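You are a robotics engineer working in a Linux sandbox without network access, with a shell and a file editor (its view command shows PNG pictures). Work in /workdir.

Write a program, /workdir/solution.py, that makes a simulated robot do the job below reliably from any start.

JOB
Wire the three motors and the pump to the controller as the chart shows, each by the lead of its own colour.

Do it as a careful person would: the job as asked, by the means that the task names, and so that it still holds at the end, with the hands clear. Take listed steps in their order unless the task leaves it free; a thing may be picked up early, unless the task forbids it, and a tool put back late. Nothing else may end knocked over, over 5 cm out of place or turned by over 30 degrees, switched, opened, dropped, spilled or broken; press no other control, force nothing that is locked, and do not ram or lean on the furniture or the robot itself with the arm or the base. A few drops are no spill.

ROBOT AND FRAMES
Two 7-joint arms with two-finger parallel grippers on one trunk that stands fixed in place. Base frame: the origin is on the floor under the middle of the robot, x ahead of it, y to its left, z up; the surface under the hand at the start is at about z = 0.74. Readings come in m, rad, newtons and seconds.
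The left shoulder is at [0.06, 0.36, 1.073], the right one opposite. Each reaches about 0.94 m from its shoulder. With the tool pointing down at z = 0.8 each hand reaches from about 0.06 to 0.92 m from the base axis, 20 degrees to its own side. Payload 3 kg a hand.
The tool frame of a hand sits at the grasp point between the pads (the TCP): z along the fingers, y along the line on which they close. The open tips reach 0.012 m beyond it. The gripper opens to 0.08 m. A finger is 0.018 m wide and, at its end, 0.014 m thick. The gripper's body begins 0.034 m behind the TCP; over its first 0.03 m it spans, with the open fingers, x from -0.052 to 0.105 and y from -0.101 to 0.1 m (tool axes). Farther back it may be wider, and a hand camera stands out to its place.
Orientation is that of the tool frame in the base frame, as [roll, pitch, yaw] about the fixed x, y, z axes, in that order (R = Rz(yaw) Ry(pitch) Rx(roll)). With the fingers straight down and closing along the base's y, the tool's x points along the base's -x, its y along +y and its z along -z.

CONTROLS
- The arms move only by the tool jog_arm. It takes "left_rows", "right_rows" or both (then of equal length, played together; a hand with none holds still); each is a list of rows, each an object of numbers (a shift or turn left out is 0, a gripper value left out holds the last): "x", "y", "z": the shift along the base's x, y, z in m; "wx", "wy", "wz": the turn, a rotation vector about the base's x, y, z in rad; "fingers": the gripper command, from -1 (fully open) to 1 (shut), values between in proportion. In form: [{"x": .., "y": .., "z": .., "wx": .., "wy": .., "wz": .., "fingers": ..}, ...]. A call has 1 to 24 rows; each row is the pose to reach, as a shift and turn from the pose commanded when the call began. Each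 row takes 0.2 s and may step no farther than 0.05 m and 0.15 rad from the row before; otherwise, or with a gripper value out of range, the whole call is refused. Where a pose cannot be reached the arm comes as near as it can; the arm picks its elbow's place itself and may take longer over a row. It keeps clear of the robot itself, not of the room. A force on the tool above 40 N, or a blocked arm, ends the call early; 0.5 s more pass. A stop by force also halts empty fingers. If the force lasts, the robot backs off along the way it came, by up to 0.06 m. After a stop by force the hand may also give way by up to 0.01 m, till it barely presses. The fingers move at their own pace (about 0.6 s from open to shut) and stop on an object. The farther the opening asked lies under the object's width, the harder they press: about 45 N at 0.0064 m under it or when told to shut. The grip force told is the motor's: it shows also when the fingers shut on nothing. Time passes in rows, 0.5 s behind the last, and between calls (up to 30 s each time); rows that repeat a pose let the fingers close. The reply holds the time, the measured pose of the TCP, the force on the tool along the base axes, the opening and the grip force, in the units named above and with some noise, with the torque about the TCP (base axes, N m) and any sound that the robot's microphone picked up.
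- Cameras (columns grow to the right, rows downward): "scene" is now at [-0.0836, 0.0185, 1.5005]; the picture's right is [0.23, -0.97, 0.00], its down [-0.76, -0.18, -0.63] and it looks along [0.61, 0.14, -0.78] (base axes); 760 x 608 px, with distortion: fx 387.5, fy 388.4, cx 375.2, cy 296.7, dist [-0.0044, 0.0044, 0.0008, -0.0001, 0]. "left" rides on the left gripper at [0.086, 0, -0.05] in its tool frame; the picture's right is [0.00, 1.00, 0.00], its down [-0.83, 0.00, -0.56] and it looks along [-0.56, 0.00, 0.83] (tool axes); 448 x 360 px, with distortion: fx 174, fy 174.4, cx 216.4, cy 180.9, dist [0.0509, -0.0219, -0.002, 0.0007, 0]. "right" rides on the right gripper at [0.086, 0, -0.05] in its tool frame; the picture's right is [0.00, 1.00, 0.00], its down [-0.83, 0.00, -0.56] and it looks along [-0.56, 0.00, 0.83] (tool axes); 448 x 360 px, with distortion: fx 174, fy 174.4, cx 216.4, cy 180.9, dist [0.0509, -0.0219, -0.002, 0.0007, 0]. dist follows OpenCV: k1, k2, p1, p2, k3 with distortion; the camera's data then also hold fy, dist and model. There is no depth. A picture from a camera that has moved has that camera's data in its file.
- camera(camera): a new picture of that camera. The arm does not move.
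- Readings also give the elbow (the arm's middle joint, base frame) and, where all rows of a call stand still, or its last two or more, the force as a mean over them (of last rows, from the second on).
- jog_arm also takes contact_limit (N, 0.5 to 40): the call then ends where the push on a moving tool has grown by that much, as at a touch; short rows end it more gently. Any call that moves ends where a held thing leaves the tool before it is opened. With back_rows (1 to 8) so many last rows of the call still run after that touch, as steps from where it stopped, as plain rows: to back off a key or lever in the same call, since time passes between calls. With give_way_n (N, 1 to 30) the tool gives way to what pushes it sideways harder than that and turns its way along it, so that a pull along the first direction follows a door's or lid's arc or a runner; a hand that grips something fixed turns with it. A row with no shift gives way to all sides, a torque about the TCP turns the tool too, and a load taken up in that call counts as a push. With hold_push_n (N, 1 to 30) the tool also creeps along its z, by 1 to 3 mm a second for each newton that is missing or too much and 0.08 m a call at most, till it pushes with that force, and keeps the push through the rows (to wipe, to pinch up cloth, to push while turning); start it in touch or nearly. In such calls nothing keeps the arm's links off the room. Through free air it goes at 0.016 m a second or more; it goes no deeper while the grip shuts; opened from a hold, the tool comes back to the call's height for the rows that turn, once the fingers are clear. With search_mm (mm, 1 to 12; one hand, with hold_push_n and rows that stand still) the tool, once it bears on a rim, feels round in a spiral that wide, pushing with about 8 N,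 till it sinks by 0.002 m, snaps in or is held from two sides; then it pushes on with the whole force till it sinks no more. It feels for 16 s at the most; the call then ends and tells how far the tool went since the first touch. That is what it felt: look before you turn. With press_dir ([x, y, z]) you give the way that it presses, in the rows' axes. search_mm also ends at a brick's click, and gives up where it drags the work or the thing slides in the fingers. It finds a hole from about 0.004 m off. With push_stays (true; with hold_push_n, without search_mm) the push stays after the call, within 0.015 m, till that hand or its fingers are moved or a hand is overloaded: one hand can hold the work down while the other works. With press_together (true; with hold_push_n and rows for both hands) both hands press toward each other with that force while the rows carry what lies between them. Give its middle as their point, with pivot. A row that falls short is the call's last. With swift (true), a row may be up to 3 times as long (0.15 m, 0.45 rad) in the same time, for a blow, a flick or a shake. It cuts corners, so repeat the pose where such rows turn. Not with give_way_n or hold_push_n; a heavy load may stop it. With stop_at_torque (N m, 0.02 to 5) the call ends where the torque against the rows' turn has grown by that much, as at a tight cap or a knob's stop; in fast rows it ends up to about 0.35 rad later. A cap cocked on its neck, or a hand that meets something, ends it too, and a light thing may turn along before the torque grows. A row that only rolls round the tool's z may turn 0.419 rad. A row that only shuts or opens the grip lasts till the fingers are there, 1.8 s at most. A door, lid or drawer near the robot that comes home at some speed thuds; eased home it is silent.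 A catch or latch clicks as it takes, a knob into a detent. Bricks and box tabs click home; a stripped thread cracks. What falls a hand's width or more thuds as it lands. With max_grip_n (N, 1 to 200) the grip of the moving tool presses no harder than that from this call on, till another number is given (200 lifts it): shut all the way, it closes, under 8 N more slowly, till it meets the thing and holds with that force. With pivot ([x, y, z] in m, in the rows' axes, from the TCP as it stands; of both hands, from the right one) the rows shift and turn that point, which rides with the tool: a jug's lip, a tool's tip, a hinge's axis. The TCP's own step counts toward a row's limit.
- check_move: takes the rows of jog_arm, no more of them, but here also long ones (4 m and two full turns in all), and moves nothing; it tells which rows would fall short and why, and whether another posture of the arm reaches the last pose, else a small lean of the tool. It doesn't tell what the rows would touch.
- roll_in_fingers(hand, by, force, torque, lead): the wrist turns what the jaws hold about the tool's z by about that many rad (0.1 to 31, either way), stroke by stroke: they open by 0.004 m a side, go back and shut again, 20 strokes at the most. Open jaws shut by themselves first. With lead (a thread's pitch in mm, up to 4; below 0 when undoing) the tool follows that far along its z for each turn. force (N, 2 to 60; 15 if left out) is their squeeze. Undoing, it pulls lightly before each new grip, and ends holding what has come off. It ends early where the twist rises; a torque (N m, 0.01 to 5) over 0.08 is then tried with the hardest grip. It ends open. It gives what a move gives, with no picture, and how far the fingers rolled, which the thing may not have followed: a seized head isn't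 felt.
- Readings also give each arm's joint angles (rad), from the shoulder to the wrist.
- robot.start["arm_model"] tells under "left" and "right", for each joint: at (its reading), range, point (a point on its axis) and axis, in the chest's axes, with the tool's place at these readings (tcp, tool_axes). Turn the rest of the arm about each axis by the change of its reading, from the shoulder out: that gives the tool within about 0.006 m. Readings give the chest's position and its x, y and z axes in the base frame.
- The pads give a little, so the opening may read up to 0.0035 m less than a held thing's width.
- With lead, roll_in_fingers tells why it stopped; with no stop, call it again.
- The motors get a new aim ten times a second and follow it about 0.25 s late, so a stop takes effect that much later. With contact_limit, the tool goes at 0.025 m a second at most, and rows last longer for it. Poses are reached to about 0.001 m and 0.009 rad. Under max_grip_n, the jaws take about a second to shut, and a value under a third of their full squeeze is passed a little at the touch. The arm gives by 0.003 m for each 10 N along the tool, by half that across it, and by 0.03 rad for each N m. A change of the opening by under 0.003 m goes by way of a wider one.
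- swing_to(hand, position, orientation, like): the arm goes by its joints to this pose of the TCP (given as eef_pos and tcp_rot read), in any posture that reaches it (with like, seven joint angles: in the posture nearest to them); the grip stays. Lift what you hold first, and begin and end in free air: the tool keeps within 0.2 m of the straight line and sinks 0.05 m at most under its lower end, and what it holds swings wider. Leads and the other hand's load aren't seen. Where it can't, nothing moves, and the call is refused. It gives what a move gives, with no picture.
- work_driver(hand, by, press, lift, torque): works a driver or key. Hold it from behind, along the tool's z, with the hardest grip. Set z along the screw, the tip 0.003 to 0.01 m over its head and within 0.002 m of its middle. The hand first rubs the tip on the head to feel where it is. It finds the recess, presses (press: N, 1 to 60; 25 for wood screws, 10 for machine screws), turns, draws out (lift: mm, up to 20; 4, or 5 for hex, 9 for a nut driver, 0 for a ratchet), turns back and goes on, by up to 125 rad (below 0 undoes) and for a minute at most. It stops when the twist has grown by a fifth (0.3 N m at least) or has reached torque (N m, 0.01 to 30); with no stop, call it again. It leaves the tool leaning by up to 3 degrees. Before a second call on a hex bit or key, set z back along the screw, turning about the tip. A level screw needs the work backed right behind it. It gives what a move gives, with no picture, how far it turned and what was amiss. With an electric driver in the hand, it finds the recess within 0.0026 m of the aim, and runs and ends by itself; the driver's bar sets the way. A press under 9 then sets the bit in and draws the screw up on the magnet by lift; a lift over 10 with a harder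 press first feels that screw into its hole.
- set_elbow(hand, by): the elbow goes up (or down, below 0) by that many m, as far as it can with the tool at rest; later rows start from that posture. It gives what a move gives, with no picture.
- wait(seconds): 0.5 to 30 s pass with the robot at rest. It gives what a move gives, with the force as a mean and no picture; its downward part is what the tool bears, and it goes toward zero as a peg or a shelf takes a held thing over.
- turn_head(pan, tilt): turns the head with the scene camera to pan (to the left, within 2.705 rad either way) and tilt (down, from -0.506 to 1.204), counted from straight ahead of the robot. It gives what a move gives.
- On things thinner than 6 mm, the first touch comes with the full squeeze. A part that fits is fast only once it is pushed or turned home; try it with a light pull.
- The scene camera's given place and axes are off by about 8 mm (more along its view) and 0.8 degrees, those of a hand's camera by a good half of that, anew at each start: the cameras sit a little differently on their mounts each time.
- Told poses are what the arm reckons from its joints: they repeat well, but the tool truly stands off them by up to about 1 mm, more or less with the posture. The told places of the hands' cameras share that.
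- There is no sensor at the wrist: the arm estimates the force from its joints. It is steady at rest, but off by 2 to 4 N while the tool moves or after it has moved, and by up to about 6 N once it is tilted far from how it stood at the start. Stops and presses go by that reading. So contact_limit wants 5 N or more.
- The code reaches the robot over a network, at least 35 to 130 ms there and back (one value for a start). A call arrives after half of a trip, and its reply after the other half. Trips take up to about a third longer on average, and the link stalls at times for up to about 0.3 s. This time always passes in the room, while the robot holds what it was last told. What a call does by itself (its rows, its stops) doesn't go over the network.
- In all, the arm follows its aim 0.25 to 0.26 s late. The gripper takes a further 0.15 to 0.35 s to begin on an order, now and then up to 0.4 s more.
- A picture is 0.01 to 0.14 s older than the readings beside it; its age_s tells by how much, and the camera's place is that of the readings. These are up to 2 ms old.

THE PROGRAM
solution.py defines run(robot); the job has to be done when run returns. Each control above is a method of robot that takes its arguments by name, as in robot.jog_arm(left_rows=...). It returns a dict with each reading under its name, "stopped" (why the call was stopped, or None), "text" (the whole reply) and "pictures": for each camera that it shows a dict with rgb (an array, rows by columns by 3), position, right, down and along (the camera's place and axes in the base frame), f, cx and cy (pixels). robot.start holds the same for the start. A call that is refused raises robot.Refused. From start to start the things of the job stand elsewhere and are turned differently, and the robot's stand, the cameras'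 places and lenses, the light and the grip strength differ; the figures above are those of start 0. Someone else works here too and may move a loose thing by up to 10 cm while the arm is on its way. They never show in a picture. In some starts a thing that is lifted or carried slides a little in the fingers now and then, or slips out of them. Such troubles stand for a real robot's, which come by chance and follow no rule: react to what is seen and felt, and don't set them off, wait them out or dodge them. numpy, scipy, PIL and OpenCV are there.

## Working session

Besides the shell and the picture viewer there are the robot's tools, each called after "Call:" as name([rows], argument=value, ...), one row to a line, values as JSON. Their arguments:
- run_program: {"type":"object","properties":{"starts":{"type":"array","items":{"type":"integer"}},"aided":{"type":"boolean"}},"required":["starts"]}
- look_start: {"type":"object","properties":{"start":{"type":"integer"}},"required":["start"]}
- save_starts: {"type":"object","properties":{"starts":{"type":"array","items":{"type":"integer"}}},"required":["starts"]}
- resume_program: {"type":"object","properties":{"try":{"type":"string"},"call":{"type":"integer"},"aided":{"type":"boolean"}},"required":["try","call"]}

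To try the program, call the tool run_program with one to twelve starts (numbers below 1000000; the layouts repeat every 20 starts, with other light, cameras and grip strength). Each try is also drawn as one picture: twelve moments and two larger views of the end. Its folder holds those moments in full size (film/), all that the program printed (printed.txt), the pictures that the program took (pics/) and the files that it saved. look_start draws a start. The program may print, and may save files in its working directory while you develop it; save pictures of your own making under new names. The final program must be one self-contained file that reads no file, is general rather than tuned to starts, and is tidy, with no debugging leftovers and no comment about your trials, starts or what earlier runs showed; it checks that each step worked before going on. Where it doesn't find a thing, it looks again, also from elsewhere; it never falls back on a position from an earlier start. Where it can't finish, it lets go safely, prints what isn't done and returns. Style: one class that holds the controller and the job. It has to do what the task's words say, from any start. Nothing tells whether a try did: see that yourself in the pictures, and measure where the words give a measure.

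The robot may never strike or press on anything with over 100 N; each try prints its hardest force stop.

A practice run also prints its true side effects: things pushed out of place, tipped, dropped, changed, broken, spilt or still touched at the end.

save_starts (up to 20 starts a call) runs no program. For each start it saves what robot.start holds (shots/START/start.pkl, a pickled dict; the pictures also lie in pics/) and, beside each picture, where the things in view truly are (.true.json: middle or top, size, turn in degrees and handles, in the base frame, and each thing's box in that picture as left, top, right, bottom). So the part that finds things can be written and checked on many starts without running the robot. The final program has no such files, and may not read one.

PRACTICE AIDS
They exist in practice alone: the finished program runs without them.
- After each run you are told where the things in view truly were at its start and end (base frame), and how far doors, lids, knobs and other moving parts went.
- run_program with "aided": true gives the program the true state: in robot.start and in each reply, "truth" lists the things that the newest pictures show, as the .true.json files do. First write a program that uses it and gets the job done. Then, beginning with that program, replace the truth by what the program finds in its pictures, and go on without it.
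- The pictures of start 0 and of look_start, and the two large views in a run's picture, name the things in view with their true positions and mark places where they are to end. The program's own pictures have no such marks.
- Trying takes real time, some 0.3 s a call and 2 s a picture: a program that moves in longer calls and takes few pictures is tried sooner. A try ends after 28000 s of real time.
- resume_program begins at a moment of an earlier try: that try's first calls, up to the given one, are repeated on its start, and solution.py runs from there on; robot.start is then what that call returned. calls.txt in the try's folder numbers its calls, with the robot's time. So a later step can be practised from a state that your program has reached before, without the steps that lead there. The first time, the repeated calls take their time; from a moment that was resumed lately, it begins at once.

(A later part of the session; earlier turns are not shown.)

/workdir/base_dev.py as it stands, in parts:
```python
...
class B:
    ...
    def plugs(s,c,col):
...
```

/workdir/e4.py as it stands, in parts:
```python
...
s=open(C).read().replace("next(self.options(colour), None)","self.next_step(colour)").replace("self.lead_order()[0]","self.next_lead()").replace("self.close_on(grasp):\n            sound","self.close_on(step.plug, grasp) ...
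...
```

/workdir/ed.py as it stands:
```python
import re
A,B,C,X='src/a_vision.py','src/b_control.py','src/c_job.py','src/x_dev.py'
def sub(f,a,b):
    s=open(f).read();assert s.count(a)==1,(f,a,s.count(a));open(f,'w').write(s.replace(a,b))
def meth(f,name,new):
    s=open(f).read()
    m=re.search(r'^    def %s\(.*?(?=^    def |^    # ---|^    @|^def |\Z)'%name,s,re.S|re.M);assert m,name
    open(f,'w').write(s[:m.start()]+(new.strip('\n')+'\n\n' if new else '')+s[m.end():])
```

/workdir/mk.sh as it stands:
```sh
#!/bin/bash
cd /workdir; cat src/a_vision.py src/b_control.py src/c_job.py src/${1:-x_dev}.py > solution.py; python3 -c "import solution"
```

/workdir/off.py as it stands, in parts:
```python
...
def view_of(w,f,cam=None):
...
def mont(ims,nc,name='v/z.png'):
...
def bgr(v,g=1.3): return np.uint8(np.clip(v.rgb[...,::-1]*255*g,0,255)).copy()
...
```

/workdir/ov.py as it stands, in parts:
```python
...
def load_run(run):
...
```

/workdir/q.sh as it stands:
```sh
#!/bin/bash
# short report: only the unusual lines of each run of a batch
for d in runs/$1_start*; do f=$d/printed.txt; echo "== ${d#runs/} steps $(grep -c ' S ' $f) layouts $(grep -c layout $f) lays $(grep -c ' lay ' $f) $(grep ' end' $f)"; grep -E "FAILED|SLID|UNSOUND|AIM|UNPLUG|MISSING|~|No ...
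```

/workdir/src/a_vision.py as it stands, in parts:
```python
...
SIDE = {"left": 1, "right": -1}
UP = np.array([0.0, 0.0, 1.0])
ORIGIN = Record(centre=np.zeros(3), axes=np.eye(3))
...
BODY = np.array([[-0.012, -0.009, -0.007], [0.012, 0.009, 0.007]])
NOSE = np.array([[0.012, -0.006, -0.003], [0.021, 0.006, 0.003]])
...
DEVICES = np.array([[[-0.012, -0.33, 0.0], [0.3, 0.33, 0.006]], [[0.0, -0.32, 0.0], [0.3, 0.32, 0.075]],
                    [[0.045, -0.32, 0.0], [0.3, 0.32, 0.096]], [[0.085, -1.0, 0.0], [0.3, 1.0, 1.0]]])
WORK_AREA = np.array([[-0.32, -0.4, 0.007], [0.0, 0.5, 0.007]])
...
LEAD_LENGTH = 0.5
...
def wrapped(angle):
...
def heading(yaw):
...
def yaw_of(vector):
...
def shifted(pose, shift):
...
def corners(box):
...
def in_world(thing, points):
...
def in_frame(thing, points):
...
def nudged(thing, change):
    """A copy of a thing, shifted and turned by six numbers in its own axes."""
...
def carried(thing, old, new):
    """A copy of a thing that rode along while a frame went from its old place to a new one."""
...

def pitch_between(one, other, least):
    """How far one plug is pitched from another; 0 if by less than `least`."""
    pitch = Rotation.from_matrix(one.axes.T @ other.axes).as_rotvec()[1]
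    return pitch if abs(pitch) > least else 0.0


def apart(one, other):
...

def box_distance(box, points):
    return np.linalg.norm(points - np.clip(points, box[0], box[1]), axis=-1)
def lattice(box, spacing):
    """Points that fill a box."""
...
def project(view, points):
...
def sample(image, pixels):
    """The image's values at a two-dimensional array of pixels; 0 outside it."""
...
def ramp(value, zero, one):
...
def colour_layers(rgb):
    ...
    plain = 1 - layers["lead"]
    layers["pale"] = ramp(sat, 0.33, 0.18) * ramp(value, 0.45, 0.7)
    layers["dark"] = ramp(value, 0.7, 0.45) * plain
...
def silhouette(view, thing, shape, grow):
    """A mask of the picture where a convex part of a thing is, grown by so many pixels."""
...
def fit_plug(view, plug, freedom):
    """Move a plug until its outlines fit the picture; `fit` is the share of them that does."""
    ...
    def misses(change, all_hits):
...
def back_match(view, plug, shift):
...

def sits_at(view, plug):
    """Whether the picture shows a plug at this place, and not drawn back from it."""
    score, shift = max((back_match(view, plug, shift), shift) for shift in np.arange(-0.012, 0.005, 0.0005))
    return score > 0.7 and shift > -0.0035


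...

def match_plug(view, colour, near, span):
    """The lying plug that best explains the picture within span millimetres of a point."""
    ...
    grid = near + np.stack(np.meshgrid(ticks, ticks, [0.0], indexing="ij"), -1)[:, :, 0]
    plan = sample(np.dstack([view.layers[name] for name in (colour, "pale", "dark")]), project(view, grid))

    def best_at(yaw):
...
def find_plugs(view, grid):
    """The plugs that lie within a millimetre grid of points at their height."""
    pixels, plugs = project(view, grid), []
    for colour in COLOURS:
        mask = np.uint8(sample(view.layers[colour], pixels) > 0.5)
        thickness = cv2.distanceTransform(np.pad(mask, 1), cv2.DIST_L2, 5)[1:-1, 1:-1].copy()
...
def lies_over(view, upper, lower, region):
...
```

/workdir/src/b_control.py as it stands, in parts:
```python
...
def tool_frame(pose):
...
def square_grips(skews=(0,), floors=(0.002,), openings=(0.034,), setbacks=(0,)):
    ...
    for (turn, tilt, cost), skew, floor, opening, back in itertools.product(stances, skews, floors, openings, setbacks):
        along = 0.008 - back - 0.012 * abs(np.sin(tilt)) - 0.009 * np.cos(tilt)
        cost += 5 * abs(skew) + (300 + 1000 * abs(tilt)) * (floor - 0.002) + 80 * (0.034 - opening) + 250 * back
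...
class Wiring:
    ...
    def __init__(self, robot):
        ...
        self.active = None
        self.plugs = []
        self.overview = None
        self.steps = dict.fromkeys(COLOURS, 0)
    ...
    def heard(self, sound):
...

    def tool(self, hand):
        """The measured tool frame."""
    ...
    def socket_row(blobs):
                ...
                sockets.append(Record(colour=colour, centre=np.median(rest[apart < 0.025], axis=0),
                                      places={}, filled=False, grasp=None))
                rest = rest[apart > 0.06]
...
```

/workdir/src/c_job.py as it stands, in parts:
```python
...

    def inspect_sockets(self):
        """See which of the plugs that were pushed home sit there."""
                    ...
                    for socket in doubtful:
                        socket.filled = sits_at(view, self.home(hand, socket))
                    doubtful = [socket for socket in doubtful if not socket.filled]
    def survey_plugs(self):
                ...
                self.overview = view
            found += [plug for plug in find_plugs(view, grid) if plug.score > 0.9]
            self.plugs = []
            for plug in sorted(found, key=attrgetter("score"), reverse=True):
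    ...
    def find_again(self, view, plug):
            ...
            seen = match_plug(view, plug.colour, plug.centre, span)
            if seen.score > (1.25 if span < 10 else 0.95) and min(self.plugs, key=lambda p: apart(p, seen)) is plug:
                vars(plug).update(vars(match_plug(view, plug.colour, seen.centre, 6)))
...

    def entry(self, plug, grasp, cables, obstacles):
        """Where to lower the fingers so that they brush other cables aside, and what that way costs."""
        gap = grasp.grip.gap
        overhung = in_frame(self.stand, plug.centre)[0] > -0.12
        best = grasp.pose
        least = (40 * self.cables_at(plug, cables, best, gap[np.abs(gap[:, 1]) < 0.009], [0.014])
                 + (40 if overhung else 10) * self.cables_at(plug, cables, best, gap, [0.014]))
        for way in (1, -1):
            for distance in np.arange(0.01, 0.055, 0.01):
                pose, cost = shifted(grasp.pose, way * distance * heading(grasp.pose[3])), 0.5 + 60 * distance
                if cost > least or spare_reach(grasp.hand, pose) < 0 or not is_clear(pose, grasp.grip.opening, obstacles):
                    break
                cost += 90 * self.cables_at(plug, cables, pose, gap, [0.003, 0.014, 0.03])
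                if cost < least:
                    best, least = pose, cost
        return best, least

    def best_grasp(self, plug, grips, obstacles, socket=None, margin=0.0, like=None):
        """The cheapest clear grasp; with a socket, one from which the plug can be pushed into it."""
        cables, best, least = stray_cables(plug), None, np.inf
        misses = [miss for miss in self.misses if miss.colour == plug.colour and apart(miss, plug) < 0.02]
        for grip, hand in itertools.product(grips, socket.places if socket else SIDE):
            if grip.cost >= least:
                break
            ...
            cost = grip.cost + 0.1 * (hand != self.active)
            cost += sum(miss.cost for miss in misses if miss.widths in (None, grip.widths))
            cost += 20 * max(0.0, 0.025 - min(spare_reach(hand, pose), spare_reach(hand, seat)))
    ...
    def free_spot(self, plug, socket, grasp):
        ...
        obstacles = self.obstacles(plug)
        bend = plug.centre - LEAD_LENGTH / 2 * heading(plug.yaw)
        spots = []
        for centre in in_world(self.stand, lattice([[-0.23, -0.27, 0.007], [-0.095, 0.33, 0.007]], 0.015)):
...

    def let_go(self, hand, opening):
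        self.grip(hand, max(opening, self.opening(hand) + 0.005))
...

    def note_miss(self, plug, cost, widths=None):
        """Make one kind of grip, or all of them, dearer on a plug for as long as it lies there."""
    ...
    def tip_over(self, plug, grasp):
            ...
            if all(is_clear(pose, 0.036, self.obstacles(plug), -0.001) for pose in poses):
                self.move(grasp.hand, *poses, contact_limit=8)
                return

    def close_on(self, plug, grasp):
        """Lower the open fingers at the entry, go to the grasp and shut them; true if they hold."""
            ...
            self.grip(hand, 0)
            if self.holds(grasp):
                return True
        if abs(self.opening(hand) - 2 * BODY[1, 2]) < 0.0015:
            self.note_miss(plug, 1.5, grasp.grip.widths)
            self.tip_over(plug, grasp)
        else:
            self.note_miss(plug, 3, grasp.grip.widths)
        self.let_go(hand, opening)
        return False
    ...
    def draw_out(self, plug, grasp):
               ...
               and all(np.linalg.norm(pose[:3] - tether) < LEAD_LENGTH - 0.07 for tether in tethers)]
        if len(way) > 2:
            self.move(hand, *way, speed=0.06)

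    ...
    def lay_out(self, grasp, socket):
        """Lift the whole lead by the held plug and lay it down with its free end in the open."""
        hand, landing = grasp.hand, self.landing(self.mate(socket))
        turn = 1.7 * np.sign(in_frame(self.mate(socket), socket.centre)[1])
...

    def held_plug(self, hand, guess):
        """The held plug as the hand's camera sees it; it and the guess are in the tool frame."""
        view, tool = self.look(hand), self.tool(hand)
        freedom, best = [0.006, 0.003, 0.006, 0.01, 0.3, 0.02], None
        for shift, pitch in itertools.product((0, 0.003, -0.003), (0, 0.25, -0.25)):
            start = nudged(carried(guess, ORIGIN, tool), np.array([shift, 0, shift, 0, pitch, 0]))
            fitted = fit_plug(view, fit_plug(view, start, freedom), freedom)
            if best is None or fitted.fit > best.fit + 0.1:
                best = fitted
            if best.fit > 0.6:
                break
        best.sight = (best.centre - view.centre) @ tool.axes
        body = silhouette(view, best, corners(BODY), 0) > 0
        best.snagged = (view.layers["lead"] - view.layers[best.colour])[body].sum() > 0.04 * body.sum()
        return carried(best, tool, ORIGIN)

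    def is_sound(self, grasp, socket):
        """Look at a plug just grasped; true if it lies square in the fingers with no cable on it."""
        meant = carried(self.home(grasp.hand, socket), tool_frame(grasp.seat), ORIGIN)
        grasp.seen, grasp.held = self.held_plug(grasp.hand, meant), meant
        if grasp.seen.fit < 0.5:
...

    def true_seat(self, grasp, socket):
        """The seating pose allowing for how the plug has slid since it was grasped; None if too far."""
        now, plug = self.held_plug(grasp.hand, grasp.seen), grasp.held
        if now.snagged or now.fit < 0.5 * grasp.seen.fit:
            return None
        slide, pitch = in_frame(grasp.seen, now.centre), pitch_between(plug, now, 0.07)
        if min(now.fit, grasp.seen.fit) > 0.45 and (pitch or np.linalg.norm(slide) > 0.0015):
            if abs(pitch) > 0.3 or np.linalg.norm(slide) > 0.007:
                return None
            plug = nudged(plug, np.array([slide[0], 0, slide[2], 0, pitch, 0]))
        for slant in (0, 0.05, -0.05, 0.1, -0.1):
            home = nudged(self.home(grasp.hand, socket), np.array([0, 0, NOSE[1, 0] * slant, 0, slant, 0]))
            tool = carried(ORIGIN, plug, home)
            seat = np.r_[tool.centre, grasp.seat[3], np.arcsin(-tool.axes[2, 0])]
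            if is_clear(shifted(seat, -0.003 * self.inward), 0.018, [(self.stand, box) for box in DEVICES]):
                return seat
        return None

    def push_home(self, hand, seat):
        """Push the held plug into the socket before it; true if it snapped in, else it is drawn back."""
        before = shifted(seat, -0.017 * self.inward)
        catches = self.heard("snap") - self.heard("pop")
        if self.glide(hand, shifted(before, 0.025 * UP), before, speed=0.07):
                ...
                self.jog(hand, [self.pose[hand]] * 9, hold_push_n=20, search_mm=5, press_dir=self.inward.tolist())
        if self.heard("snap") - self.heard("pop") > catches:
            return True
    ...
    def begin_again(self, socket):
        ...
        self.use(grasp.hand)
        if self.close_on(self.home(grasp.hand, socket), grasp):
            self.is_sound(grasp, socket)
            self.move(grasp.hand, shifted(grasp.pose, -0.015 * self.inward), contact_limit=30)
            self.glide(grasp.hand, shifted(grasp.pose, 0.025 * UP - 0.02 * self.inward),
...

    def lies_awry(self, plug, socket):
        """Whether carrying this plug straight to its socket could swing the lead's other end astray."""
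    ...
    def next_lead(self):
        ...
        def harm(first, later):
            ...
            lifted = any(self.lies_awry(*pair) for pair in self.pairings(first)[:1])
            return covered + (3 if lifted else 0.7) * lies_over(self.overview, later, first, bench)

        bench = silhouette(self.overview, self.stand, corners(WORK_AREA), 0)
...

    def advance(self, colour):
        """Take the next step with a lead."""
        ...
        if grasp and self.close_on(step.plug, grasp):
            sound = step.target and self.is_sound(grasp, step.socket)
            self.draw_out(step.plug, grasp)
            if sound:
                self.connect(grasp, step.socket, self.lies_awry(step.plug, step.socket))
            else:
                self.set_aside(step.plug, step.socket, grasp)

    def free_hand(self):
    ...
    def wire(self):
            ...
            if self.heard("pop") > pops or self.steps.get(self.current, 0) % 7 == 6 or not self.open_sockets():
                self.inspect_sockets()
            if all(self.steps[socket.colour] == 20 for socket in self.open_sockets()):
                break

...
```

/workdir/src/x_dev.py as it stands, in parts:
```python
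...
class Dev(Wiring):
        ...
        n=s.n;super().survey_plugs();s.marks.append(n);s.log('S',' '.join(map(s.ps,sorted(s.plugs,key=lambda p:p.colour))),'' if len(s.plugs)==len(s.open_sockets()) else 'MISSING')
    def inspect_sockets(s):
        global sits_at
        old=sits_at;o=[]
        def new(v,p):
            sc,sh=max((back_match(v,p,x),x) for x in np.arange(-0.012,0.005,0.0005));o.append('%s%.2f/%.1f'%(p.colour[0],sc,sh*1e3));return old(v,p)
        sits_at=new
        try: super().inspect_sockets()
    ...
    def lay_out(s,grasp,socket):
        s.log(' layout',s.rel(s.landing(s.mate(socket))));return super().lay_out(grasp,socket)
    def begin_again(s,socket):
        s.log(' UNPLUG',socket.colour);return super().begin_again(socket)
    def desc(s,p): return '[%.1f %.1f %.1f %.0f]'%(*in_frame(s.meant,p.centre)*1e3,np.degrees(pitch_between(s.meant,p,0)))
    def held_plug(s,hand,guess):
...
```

```bash
cd /workdir && cat > e6.py <<'E'
from ed import *
sub(A,'''def match_plug(view, colour, near, span):''','''def plan_of(view, colour, grid):
    """A lead's own, the pale and the dark layer on a millimetre grid, filled in under other leads."""
    plan = sample(np.dstack([view.layers[name] for name in (colour, "pale", "dark", "lead")]), project(view, grid))
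    bare = cv2.erode(np.float32(plan[..., 3] - plan[..., 0] < 0.3), np.ones((3, 3), np.uint8))[..., None]
    around = cv2.GaussianBlur(np.dstack([plan[..., :3] * bare, bare]), (0, 0), 2.5)
    return np.where(bare > 0, plan[..., :3], around[..., :3] / (around[..., 3:] + 0.01))


def match_plug(view, colour, near, span):''')
sub(A,'''    plan = sample(np.dstack([view.layers[name] for name in (colour, "pale", "dark")]), project(view, grid))
''','''    plan = plan_of(view, colour, grid)
''')
sub(A,"    pixels, plugs = project(view, grid), []\n","    plugs = []\n")
sub(A,"np.uint8(sample(view.layers[colour], pixels) > 0.5)","np.uint8(plan_of(view, colour, grid)[..., 0] > 0.5)")
sub(A,'''def sits_at(view, plug):
    """Whether the picture shows a plug at this place, and not drawn back from it."""
    score, shift = max((back_match(view, plug, shift), shift) for shift in np.arange(-0.012, 0.005, 0.0005))
    return score > 0.7 and shift > -0.0035
''','''def stand_off(view, plug):
    """How far a plug stands back from this place in the picture; None if it is not about there."""
    score, shift = max((back_match(view, plug, shift), shift) for shift in np.arange(-0.012, 0.005, 0.0005))
    return -shift if score > 0.7 and shift > -0.008 else None
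''')
sub(A,'''def pitch_between(one, other, least):
    """How far one plug is pitched from another; 0 if by less than `least`."""
    pitch = Rotation.from_matrix(one.axes.T @ other.axes).as_rotvec()[1]
    return pitch if abs(pitch) > least else 0.0
''','''def pitch_between(one, other):
    return Rotation.from_matrix(one.axes.T @ other.axes).as_rotvec()[1]
''')
sub(B,"along = 0.008 - back - 0.012 * abs(np.sin(tilt)) - 0.009 * np.cos(tilt)","along = min(0.008 - 0.012 * abs(np.sin(tilt)) - 0.009 * np.cos(tilt), -0.0025) - back")
sub(B,"filled=False, grasp=None))","filled=False, grasp=None, stand_off=None))")
sub(C,"socket.filled = sits_at(view, self.home(hand, socket))","socket.stand_off = stand_off(view, self.home(hand, socket))\n                        socket.filled = socket.stand_off is not None")
meth(C,'entry','''
    def entry(self, plug, grasp, cables, obstacles):
        """Where to lower the fingers so that they brush other cables aside, and what that way costs."""
        grip = grasp.grip

        def overhang(pose):
            if in_frame(self.stand, pose[:3])[0] < -0.12:
                return 0.0
            return 40 * self.cables_at(plug, cables, pose, np.vstack([grip.gap, grip.soles]), [0.02, 0.035])

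        best, over_plug = grasp.pose, grip.gap[np.abs(grip.gap[:, 1]) < 0.009]
        least = (overhang(best) + 40 * self.cables_at(plug, cables, best, over_plug, [0.014])
                 + 10 * self.cables_at(plug, cables, best, grip.gap, [0.014]))
        for way in (1, -1):
            for distance in np.arange(0.01, 0.055, 0.01):
                pose, cost = shifted(grasp.pose, way * distance * heading(grasp.pose[3])), 0.5 + 60 * distance
                if cost > least or spare_reach(grasp.hand, pose) < 0 or not is_clear(pose, grip.opening, obstacles):
                    break
                cost += overhang(pose) + 90 * self.cables_at(plug, cables, pose, grip.gap, [0.003, 0.014, 0.03])
                if cost < least:
                    best, least = pose, cost
        return best, least
''')
sub(C,"if miss.widths in (None, grip.widths))","if miss.applies(grip))")
meth(C,'note_miss','''
    def note_miss(self, plug, cost, applies=bool):
        """Make some grips, or all of them, dearer on a plug for as long as it lies there."""
        self.misses.append(Record(colour=plug.colour, centre=plug.centre, applies=applies, cost=cost))
''')
sub(C,'''        if abs(self.opening(hand) - 2 * BODY[1, 2]) < 0.0015:
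            self.note_miss(plug, 1.5, grasp.grip.widths)
            self.tip_over(plug, grasp)
        else:
            self.note_miss(plug, 3, grasp.grip.widths)
''','''        self.note_miss(plug, 3, lambda grip: grip.widths == grasp.grip.widths)
''')
sub(C,'''            if self.holds(grasp):
                return True
''','''            if self.holds(grasp) or self.holds_edgewise(hand):
                return True
''')
sub(C,'''    def let_go(self, hand, opening):''','''    def holds_edgewise(self, hand):
        return abs(self.opening(hand) - 2 * BODY[1, 2]) < 0.0015

    def let_go(self, hand, opening):''')
meth(C,'landing','''
    def landing(self, socket, gap):
        """A clear place on the bench about so far in front of a socket."""
        aim = np.array([-gap, in_frame(self.stand, socket.centre)[1], 0.007])
        spots = [Record(centre=in_world(self.stand, aim + shift), axes=self.stand.axes, miss=np.linalg.norm(shift))
                 for shift in lattice([[-0.02, -0.08, 0], [0.02, 0.08, 0]], 0.02)]
        return min(spots, key=lambda spot: self.clutter(spot, 0.045, 0.05) + 0.5 * spot.miss).centre
''')
sub(C,"self.landing(self.mate(socket))","self.landing(self.mate(socket), 0.17)")
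sub(X,"s.landing(s.mate(socket))","s.landing(s.mate(socket),.17)")
meth(C,'held_plug','''
    def held_plug(self, hand, guess):
        """The held plug as the hand's camera sees it; it and the guess are in the tool frame."""
        view, tool = self.look(hand), self.tool(hand)
        freedom, best = [0.006, 0.003, 0.006, 0.01, 0.3, 0.02], None
        for shift, pitch in itertools.product((0, 0.003, -0.003), (0, 0.25, -0.25)):
            start = nudged(carried(guess, ORIGIN, tool), np.array([shift, 0, shift, 0, pitch, 0]))
            fitted = fit_plug(view, fit_plug(view, start, freedom), freedom)
            if best is None or fitted.fit > best.fit + 0.05:
                best = fitted
            if best.fit > 0.65:
                break
        body = silhouette(view, best, corners(BODY), 0) > 0
        best.snagged = (view.layers["lead"] - view.layers[best.colour])[body].sum() > 0.04 * body.sum()
        # The pads hide a little of the plug's width, which makes it seem farther off than it is.
        best.centre = best.centre + 0.018 * (view.centre - best.centre)
        return carried(best, tool, ORIGIN)
''')
meth(C,'is_sound','')
meth(C,'true_seat','''
    def true_seat(self, grasp, socket):
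        """The seating pose for the plug as it is seen to lie in the fingers; None if it lies badly."""
        home = self.home(grasp.hand, socket)
        meant = carried(home, tool_frame(grasp.seat), ORIGIN)
        grasp.seen = self.held_plug(grasp.hand, meant)
        if grasp.seen.snagged or grasp.seen.fit < 0.45:
            return None
        offset, pitch = in_frame(meant, grasp.seen.centre), pitch_between(meant, grasp.seen)
        if abs(pitch) > 0.4 or np.linalg.norm(offset) > 0.009:
            return None
        plug = nudged(meant, np.r_[offset, 0, pitch, 0])
        for slant in (0, 0.05, -0.05, 0.1, -0.1):
            tool = carried(ORIGIN, plug, nudged(home, np.array([0, 0, NOSE[1, 0] * slant, 0, slant, 0])))
            seat = np.r_[tool.centre, grasp.seat[3], np.arcsin(-tool.axes[2, 0])]
            if is_clear(seat, 0.018, [(self.stand, box) for box in DEVICES], -0.0015):
                return seat
        return None
''')
meth(C,'connect','''
    def lay_before(self, grasp, socket):
        """Lay the held plug down in front of its socket, pointing at it."""
        spot = self.landing(socket, 0.14 if self.mate(socket).filled else 0.1)
        pose = shifted(grasp.seat, spot - self.home(grasp.hand, socket).centre)
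        pose = within_reach(grasp.hand, pose)
        self.lay_down(grasp, pose, 0.075)

    def connect(self, grasp, socket, lay_out):
        """Take the held plug to its socket and push it home, or else put it down again."""
        hand = grasp.hand
        waiting = shifted(grasp.seat, self.stand.axes @ [-0.065, 0.035 * SIDE[hand], 0.025])
        for _ in range(2 if not lay_out or self.lay_out(grasp, socket) else 0):
            arrived = self.travel(hand, waiting, 0.075, speed=0.12)
            seat = self.true_seat(grasp, socket) if arrived and self.holds(grasp) else None
            if seat is None:
                break
            if self.push_home(hand, seat):
                socket.filled = True
                socket.grasp = Record(hand=hand, pose=self.pose[hand], entry=self.pose[hand], seat=self.pose[hand],
                                      grip=Record(**{**vars(grasp.grip), "opening": 0.023}))
                self.let_go(hand, 0.023)
                return
        self.lay_before(grasp, socket)

    def lift_loop(self, plug, grasp, socket):
        """Lift a half-wired lead's loop clear of the bench's corner, where it could catch."""
        top = bend_of(plug) + 0.05 * heading(plug.yaw) + 0.27 * UP
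        if self.near_corner(plug, 0.05) and np.linalg.norm(top - self.mate(socket).centre) < LEAD_LENGTH - 0.05:
            self.move(grasp.hand, within_reach(grasp.hand, np.r_[top, grasp.pose[3:]]),
                      shifted(grasp.seat, 0.16 * UP - 0.1 * self.inward), speed=0.1)

    def press_home(self):
        """Press the plugs in again, the most suspect first, while one is missing by the count of the snaps."""
        wired = sorted((socket for socket in self.sockets if socket.filled), key=lambda socket: -socket.stand_off)
        for socket in wired:
            if self.latched() >= len(wired):
                break
            hand = socket.grasp.hand
            back = shifted(socket.grasp.pose, -max(socket.stand_off + 0.002, 0) * self.inward)
            self.use(hand)
            if self.close_on(socket, Record(**{**vars(socket.grasp), "pose": back, "entry": back})):
                self.jog(hand, [self.pose[hand]] * 9, hold_push_n=20, search_mm=2, press_dir=self.inward.tolist())
                self.let_go(hand, 0.023)
        self.sounds = ["snap"] * len(wired)
''')
sub(B,'''    def tool(self, hand):''','''    def latched(self):
        """How many plugs are fast, going by the sounds."""
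        return self.heard("snap") - self.heard("pop")

    def tool(self, hand):''')
sub(C,'catches = self.heard("snap") - self.heard("pop")','latched = self.latched()')
sub(C,'if self.heard("snap") - self.heard("pop") > catches:','if self.latched() > latched:')
sub(C,'''        if self.close_on(self.home(grasp.hand, socket), grasp):
            self.is_sound(grasp, socket)
''','''        if self.close_on(socket, grasp):
''')
sub(A,'''def box_distance(''','''def bend_of(plug):
    """About where the lead of a lying plug doubles back."""
    return plug.centre - LEAD_LENGTH / 2 * heading(plug.yaw)


def box_distance(''')
sub(C,'''        bend = plug.centre - LEAD_LENGTH / 2 * heading(plug.yaw)
        spots = []''','''        bend, spots = bend_of(plug), []''')
meth(C,'lies_awry','''
    def near_corner(self, plug, margin=0.0):
        """Whether the lead's loop lies far out in front of an end of the stand."""
        gap, left, _ = np.abs(in_frame(self.stand, bend_of(plug)))
        return gap > 0.24 - margin and left > 0.27 - margin

    def lies_awry(self, plug, socket):
        """Whether carrying this plug straight to its socket could swing the lead's other end astray."""
        if self.mate(socket).filled:
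            return False
        ends = [other for other in self.plugs if other.colour == plug.colour]
        gaps = [-in_frame(self.stand, end.centre)[0] for end in ends if end is not plug]
        return (self.near_corner(plug) or min(gaps, default=0) < 0.11
                or any(np.linalg.norm(bend_of(end) - socket.centre) > 0.37 for end in ends))
''')
sub(C,'''            return covered + (3 if lifted else 0.7) * lies_over(self.overview, later, first, bench)
''','''            under, over = (lies_over(self.overview, *pair, bench) for pair in ((later, first), (first, later)))
            return covered + 0.7 * under + lifted * (0.3 + 2.5 * (under or over))
''')
sub(C,'''            sound = step.target and self.is_sound(grasp, step.socket)
            self.draw_out(step.plug, grasp)
            if sound:
                self.connect(grasp, step.socket, self.lies_awry(step.plug, step.socket))
            else:
                self.set_aside(step.plug, step.socket, grasp)
''','''            self.carry_out(step, grasp)
''')
sub(C,'''    def advance(self, colour):''','''    def carry_out(self, step, grasp):
        """Wire a grasped plug, or put it down better if it is not held well enough for that."""
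        plug, socket = step.plug, step.socket
        edgewise = step.target and self.holds_edgewise(grasp.hand)
        if edgewise and (abs(wrapped(plug.yaw - yaw_of(self.inward))) < 0.6 or not self.mate(socket).filled):
            self.note_miss(plug, 2)
            self.tip_over(plug, grasp)
            return
        self.draw_out(plug, grasp)
        if edgewise:
            self.lay_before(grasp, socket)
        elif not step.target or not self.holds(grasp):
            self.set_aside(plug, socket, grasp)
        elif self.true_seat(grasp, socket) is not None:
            if self.mate(socket).filled:
                self.lift_loop(plug, grasp, socket)
            self.connect(grasp, socket, self.lies_awry(plug, socket))
        else:
            self.set_aside(plug, socket, grasp)
            plug.centre = np.r_[self.pose[grasp.hand][:2], plug.centre[2]]
            self.note_miss(plug, 3, lambda grip: grip.turn == grasp.grip.turn and grip.tilt in (0, grasp.grip.tilt))

    def advance(self, colour):''')
sub(C,'''                self.move(grasp.hand, *poses, contact_limit=8)
                return
''','''                self.move(grasp.hand, *poses, contact_limit=8)
                break
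        self.rise(grasp.hand, 0.04)
''')
sub(C,'''        if len(way) > 2:
            self.move(hand, *way, speed=0.06)''','''        if way:
            self.glide(hand, *way, speed=0.06)''')
sub(C,'''                self.inspect_sockets()
''','''                self.inspect_sockets()
                self.press_home()
''')
sub(C,"grasp.seen = self.held_plug","seen = self.held_plug");s=open(C).read().replace("grasp.seen","seen");open(C,'w').write(s)
meth(X,'inspect_sockets','''
    def inspect_sockets(s):
        super().inspect_sockets();s.log('I',' '.join(k.colour[0]+'%.1f'%((k.stand_off or 0)*1e3) if k.filled else '.' for k in s.sockets),'latched',s.latched())
    def tip_over(s,*a):
        s.log(' TIP');super().tip_over(*a)
''')
meth(X,'is_sound','')
meth(X,'true_seat','''
    def true_seat(s,g,socket):
        s.meant=carried(s.home(g.hand,socket),tool_frame(g.seat),ORIGIN);r=super().true_seat(g,socket)
        if r is None: s.log('  UNSOUND',s.info,s.rel(s.pose[g.hand],3))
        return r
''')
sub(X,"pitch_between(s.meant,p,0)","pitch_between(s.meant,p)")
E
python3 e6.py; ./mk.sh; sed -i 's/FAILED|SLID/FAILED|TIP|13\\.[0-9]\$/' q.sh; cat > t9.py <<'E'
from ov import *
for a in sys.argv[1:]:
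    run,lo,hi=a.split(':');w,D,F=load_run(run)
    grid=in_world(w.stand, lattice(WORK_AREA, 0.001).reshape(321, -1, 3))
    for n in F:
        if int(lo)<=n<=int(hi):
            v=view_of(w,F[n]);print(run,n,' '.join('%s(%d,%d)%d/%.2f'%(p.colour[0],*(in_frame(w.stand,p.centre)*[-1e3,1e3,0])[:2],np.degrees(p.yaw),p.score) for p in find_plugs(v,grid) if p.score>.7))
E
python3 t9.py 014_start28:76:95 014_start28:216:225 014_start30:72:79 014_start30:208:208 014_start30:443:443 013_start0:173:181
```

```text
014_start28 77 r(4,60)-178/0.77 b(74,-36)63/1.49 b(32,-52)68/1.47 b(33,-53)68/1.49 b(74,-37)63/1.53 y(29,116)-82/1.34 y(71,108)-86/1.06 y(30,115)-78/1.32 y(26,116)-88/1.15
014_start28 86 b(32,-53)66/1.46 b(74,-38)63/1.45 y(30,115)-82/1.25 y(68,96)-91/0.87 y(67,95)-91/0.86 g(154,-129)84/1.47 g(198,-123)81/1.45
014_start28 90 b(33,-52)68/1.41 b(74,-37)62/1.44 y(30,115)-82/1.38 y(68,96)-88/0.85
014_start28 95 b(33,-53)68/1.43 b(73,-38)70/1.40 y(29,114)-84/1.20 y(66,95)-88/0.86 y(28,113)-82/1.20 g(198,-123)81/1.57 g(154,-129)80/1.54
014_start28 218 y(27,113)-82/1.27 y(66,94)-93/0.71
014_start28 222 y(27,111)-80/1.30 y(65,94)-90/0.79
014_start28 225 y(27,113)-84/1.14 y(26,112)-86/1.16
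014_start30 72 r(224,39)130/1.36 r(222,68)113/1.44 r(198,16)-48/0.71 r(222,43)144/1.10 b(56,-92)121/1.42 y(148,-32)42/1.13 y(197,-81)92/1.03 y(195,-75)94/0.75 g(196,-80)90/1.41 g(152,-80)90/1.05
014_start30 76 r(224,40)130/1.27 r(221,69)117/1.37 r(157,-45)-78/0.86 b(56,-91)126/1.29 y(147,-34)55/1.10 y(197,-82)86/0.82 y(197,-81)92/0.84 g(197,-80)88/1.19 g(196,-82)86/0.97 g(153,-80)90/1.05
014_start30 79 r(225,38)128/1.31 r(222,67)113/1.28 r(220,41)128/0.99 b(58,-92)123/1.50 b(96,-117)119/0.93 y(150,-30)38/0.82 y(198,-81)96/0.96 g(196,-82)90/1.42
014_start30 208 r(73,69)-2/0.85 b(59,-94)123/1.42 b(97,-117)121/1.38 y(-5,61)40/0.84 g(198,-82)90/1.49 g(154,-84)90/1.51
014_start30 443 y(18,50)-124/1.04 y(15,50)-122/0.98
013_start0 173 r(249,36)-169/1.54 r(247,74)-174/1.20 y(213,39)-27/0.90
013_start0 177 r(248,36)-169/1.45 r(247,72)-172/1.21 y(211,33)-57/0.92
013_start0 181 r(249,36)-174/1.49 r(245,70)168/0.98 y(220,43)28/0.83 y(213,51)-180/0.80 y(214,65)3/0.72
```

```bash
cd /workdir && cat > t10.py <<'E'
from ov import *
ims=[]
for run,n,g,l in (('014_start28',218,66,95),('014_start28',222,66,95),('014_start30',208,73,69),('014_start30',72,150,-90)):
    w,D,F=load_run(run);v=view_of(w,F[n])
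    G=in_world(w.stand, lattice([[-g/1e3-.07,l/1e3-.07,.007],[-g/1e3+.07,l/1e3+.07,.007]], 0.001001).reshape(141, -1, 3))
    a=sample(bgr(v,.62/np.median(v.rgb[...,0])),project(v,G));b=np.uint8(np.clip(plan_of(v,'red' if n==208 else 'yellow',G),0,1)*255)
    ims.append(cv2.resize(np.vstack([a[::-1,::-1],b[::-1,::-1]]),None,fx=1.8,fy=1.8))
mont(ims,4)
E
python3 t10.py
```

```text
(no output)
```

View /workdir/v/z.png

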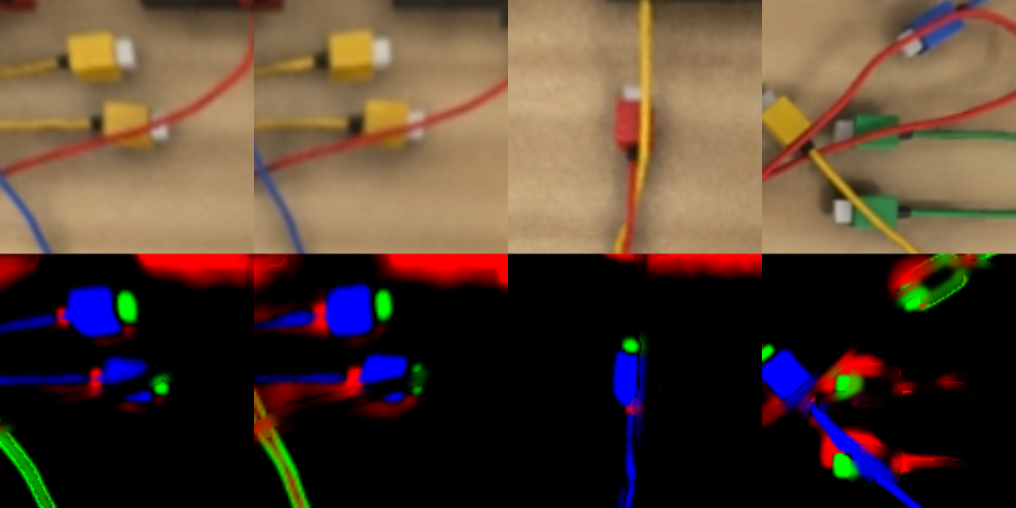

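```bash
cd /workdir && cat > e7.py <<'E'
from ed import *
s=open(A).read();i=s.index('def plan_of');j=s.index('def match_plug')
open(A,'w').write(s[:i]+'''def plan_of(view, colour, grid):
    """A lead's own, the pale and the dark layer on a millimetre grid, bridged under other cables."""
    def disc(size):
        return cv2.getStructuringElement(cv2.MORPH_ELLIPSE, (size, size))

    pixels = project(view, grid)
    own, pale, dark, lead = (sample(view.layers[name], pixels) for name in (colour, "pale", "dark", "lead"))
    veil = cv2.dilate(cv2.morphologyEx(lead - own, cv2.MORPH_TOPHAT, disc(11)), disc(5))
    bridged = np.maximum(cv2.morphologyEx(own, cv2.MORPH_CLOSE, disc(15)), 0.45)
    return np.dstack([np.maximum(own, bridged * veil), pale, dark])


'''+s[j:])
E
python3 e7.py; python3 t9.py 014_start28:86:90 014_start28:216:225 014_start30:72:79 014_start30:208:208 014_start30:443:443 013_start0:173:177 014_start24:375:400 014_start19:420:430
```

```text
014_start28 86 b(32,-53)66/1.46 b(74,-38)63/1.45 y(30,115)-82/1.25 y(68,96)-93/0.80 y(67,95)-93/0.80 g(154,-129)84/1.47 g(198,-123)81/1.44
014_start28 90 b(33,-52)68/1.41 b(74,-37)62/1.44 y(30,115)-82/1.38 y(68,97)-91/0.82
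014_start28 218 y(27,113)-82/1.27
014_start28 222 y(27,111)-80/1.30 y(65,94)-90/0.76
014_start28 225 y(27,113)-84/1.14 y(26,112)-86/1.16
014_start30 72 r(224,39)130/1.36 r(222,68)113/1.44 r(198,16)-48/0.71 r(222,43)144/1.10 b(56,-92)121/1.42 y(148,-32)42/1.12 g(196,-80)90/1.35 g(152,-82)90/1.02 g(153,-81)86/1.00
014_start30 76 r(224,40)130/1.27 r(221,69)117/1.37 r(158,-46)-74/0.76 b(56,-91)126/1.29 y(145,-34)48/1.06 y(195,-80)92/0.73 g(197,-80)88/1.14 g(152,-80)90/0.90 g(196,-82)86/0.93
014_start30 79 r(225,38)128/1.31 r(222,67)113/1.28 r(220,41)128/0.99 b(58,-92)123/1.50 b(96,-116)126/0.86 y(150,-30)38/0.85 y(149,-31)38/0.86 g(196,-81)92/1.33 g(153,-82)86/1.08
014_start30 208 r(73,69)-2/0.88 b(59,-94)123/1.42 b(96,-117)123/1.33 y(-5,61)40/0.84 g(198,-82)90/1.49 g(154,-84)90/1.48
014_start30 443 y(18,50)-124/1.04 y(15,50)-122/0.98
013_start0 173 r(249,36)-172/1.43 r(247,74)-174/1.15 y(214,39)-40/0.84
013_start0 177 r(249,36)-169/1.39 r(246,73)-165/1.17 y(211,33)-61/0.91
014_start24 377 y(-1,61)40/0.84 g(151,-142)28/1.41 g(200,-126)36/1.24
014_start24 379 r(-4,-260)119/0.70 r(2,-199)4/0.75 r(7,-179)145/0.71 g(201,-126)38/1.33 g(149,-139)38/1.57
014_start24 383 r(5,-157)88/0.74 r(15,247)36/0.76 r(19,236)36/0.78 b(93,52)-27/0.78 b(97,40)-42/0.83 y(175,-146)59/0.75 y(29,171)-16/0.85 y(15,194)-12/0.99 g(130,-129)126/1.06 g(132,-128)-52/1.09 g(200,-123)44/1.03 g(144,-133)144/1.04 g(200,-121)44/1.04
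014_start24 396 y(-1,60)36/0.85 g(122,-210)16/1.39 g(189,-112)62/1.33 g(121,-212)20/1.35
014_start24 398 b(-1,12)-34/1.04 g(189,-114)63/1.37 g(119,-208)29/1.47
014_start19 422 
014_start19 426 y(169,-14)-40/1.38 y(202,0)140/0.75
014_start19 429 b(-5,-74)-27/0.72 y(169,-15)-36/1.37 g(9,-366)-176/0.93
```

```bash
cd /workdir && cat > e8.py <<'E'
from ed import *
sub(A,'''    own, pale, dark, lead = (sample(view.layers[name], pixels) for name in (colour, "pale", "dark", "lead"))
    veil = cv2.dilate(cv2.morphologyEx(lead - own, cv2.MORPH_TOPHAT, disc(11)), disc(5))
    bridged = np.maximum(cv2.morphologyEx(own, cv2.MORPH_CLOSE, disc(15)), 0.45)
    return np.dstack([np.maximum(own, bridged * veil), pale, dark])
''','''    own, pale, dark, lead = (sample(view.layers[name], pixels) for name in (colour, "pale", "dark", "lead"))
    crossed = cv2.dilate(lead - own, disc(31)) * cv2.dilate(sample(view.layers["rich"], pixels), disc(3))
    bridged = cv2.morphologyEx(own, cv2.MORPH_CLOSE, disc(17)) * np.maximum(crossed, cv2.dilate(lead - own, disc(5)))
    veiled = 0.45 * cv2.morphologyEx(lead - own, cv2.MORPH_TOPHAT, disc(11))
    return np.dstack([np.max([own, bridged, veiled], axis=0), pale, dark])
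''')
sub(A,'''    layers["pale"] =''','''    layers["rich"] = ramp(sat, 0.5, 0.6) * vivid
    layers["pale"] =''')
sub(C,'''            found += [plug for plug in find_plugs(view, grid) if plug.score > 0.9]''','''            found += [plug for plug in find_plugs(view, grid)
                      if plug.score > (0.8 if in_frame(self.stand, plug.centre)[0] < -0.03 else 1.0)]''')
sub(C,"else 0.95)","else 0.87)")
E
python3 e8.py; python3 t9.py 014_start28:86:90 014_start28:216:225 014_start30:72:79 014_start30:208:208 013_start15:36:42 | cut -c1-250; ./mk.sh
```

```text
014_start28 86 b(32,-53)66/1.46 b(74,-38)63/1.45 y(30,115)-82/1.25 y(68,96)-93/1.00 g(154,-129)84/1.47 g(198,-123)81/1.44
014_start28 90 b(33,-52)68/1.41 b(74,-37)62/1.44 y(30,115)-82/1.38 y(67,97)-91/0.98
014_start28 218 y(27,113)-82/1.27 y(65,94)-89/0.78
014_start28 222 y(27,111)-80/1.30 y(65,94)-90/0.87
014_start28 225 y(27,113)-84/1.14 y(26,112)-86/1.16
014_start30 72 r(224,39)130/1.36 r(222,68)113/1.44 r(158,-48)-74/0.76 r(198,16)-48/0.71 b(56,-92)121/1.42 y(146,-32)44/1.13 g(196,-80)90/1.38 g(152,-81)90/1.04
014_start30 76 r(224,40)130/1.27 r(221,69)117/1.37 r(158,-46)-74/0.87 b(56,-91)126/1.29 y(145,-34)48/1.08 g(152,-80)90/1.00 g(197,-80)88/1.17 g(196,-82)88/0.95
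014_start30 79 r(225,38)128/1.31 r(222,67)113/1.28 r(157,-47)-61/0.73 r(220,41)128/0.99 b(58,-92)123/1.50 b(97,-116)126/0.85 y(150,-30)38/0.89 y(149,-31)38/0.90 g(196,-81)92/1.35 g(153,-83)86/1.12
014_start30 208 r(73,69)-2/0.84 b(59,-94)123/1.42 b(96,-117)123/1.34 y(-5,61)40/0.84 g(198,-82)90/1.50 g(154,-84)90/1.49
013_start15 36 r(207,19)-80/1.24 r(161,7)-89/1.33 b(83,-54)76/1.18 g(187,-118)92/1.44 g(167,-122)90/1.44
```

```bash
cd /workdir && cat > e9.py <<'E'
from ed import *
meth(C,'survey_plugs','''
    def survey_plugs(self):
        """Look over the bench, from more places and from nearer as long as a loose plug is missing."""
        grid = in_world(self.stand, lattice(WORK_AREA, 0.001).reshape(321, -1, 3))
        places = [(0.11, left, 0.18) for left in (0, 0.17, -0.17)]
        places += itertools.product((0.03, 0.15), (0.09, -0.09), [0.115])
        found = []
        for count, place in enumerate(places):
            view = self.look_from(self.active, self.at_stand(*place, tilt=-0.2))
            if count == 0:
                self.overview = view
            found += [plug for plug in find_plugs(view, grid)
                      if plug.score > (0.82 if in_frame(self.stand, plug.centre)[0] < -0.03 else 1.05)]
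            self.plugs = []
            for plug in sorted(found, key=attrgetter("score"), reverse=True):
                rivals = [apart(plug, other) for other in self.plugs if other.colour == plug.colour]
                if len(rivals) < len(self.open_sockets(plug.colour)) and min(rivals, default=1) > 0.014:
                    self.plugs.append(plug)
            if sum(plug.score > (1.15 if count < 2 else 0.95) for plug in self.plugs) == len(self.open_sockets()):
                break
''')
E
python3 e9.py; ./mk.sh
```

```text
(no output)
```

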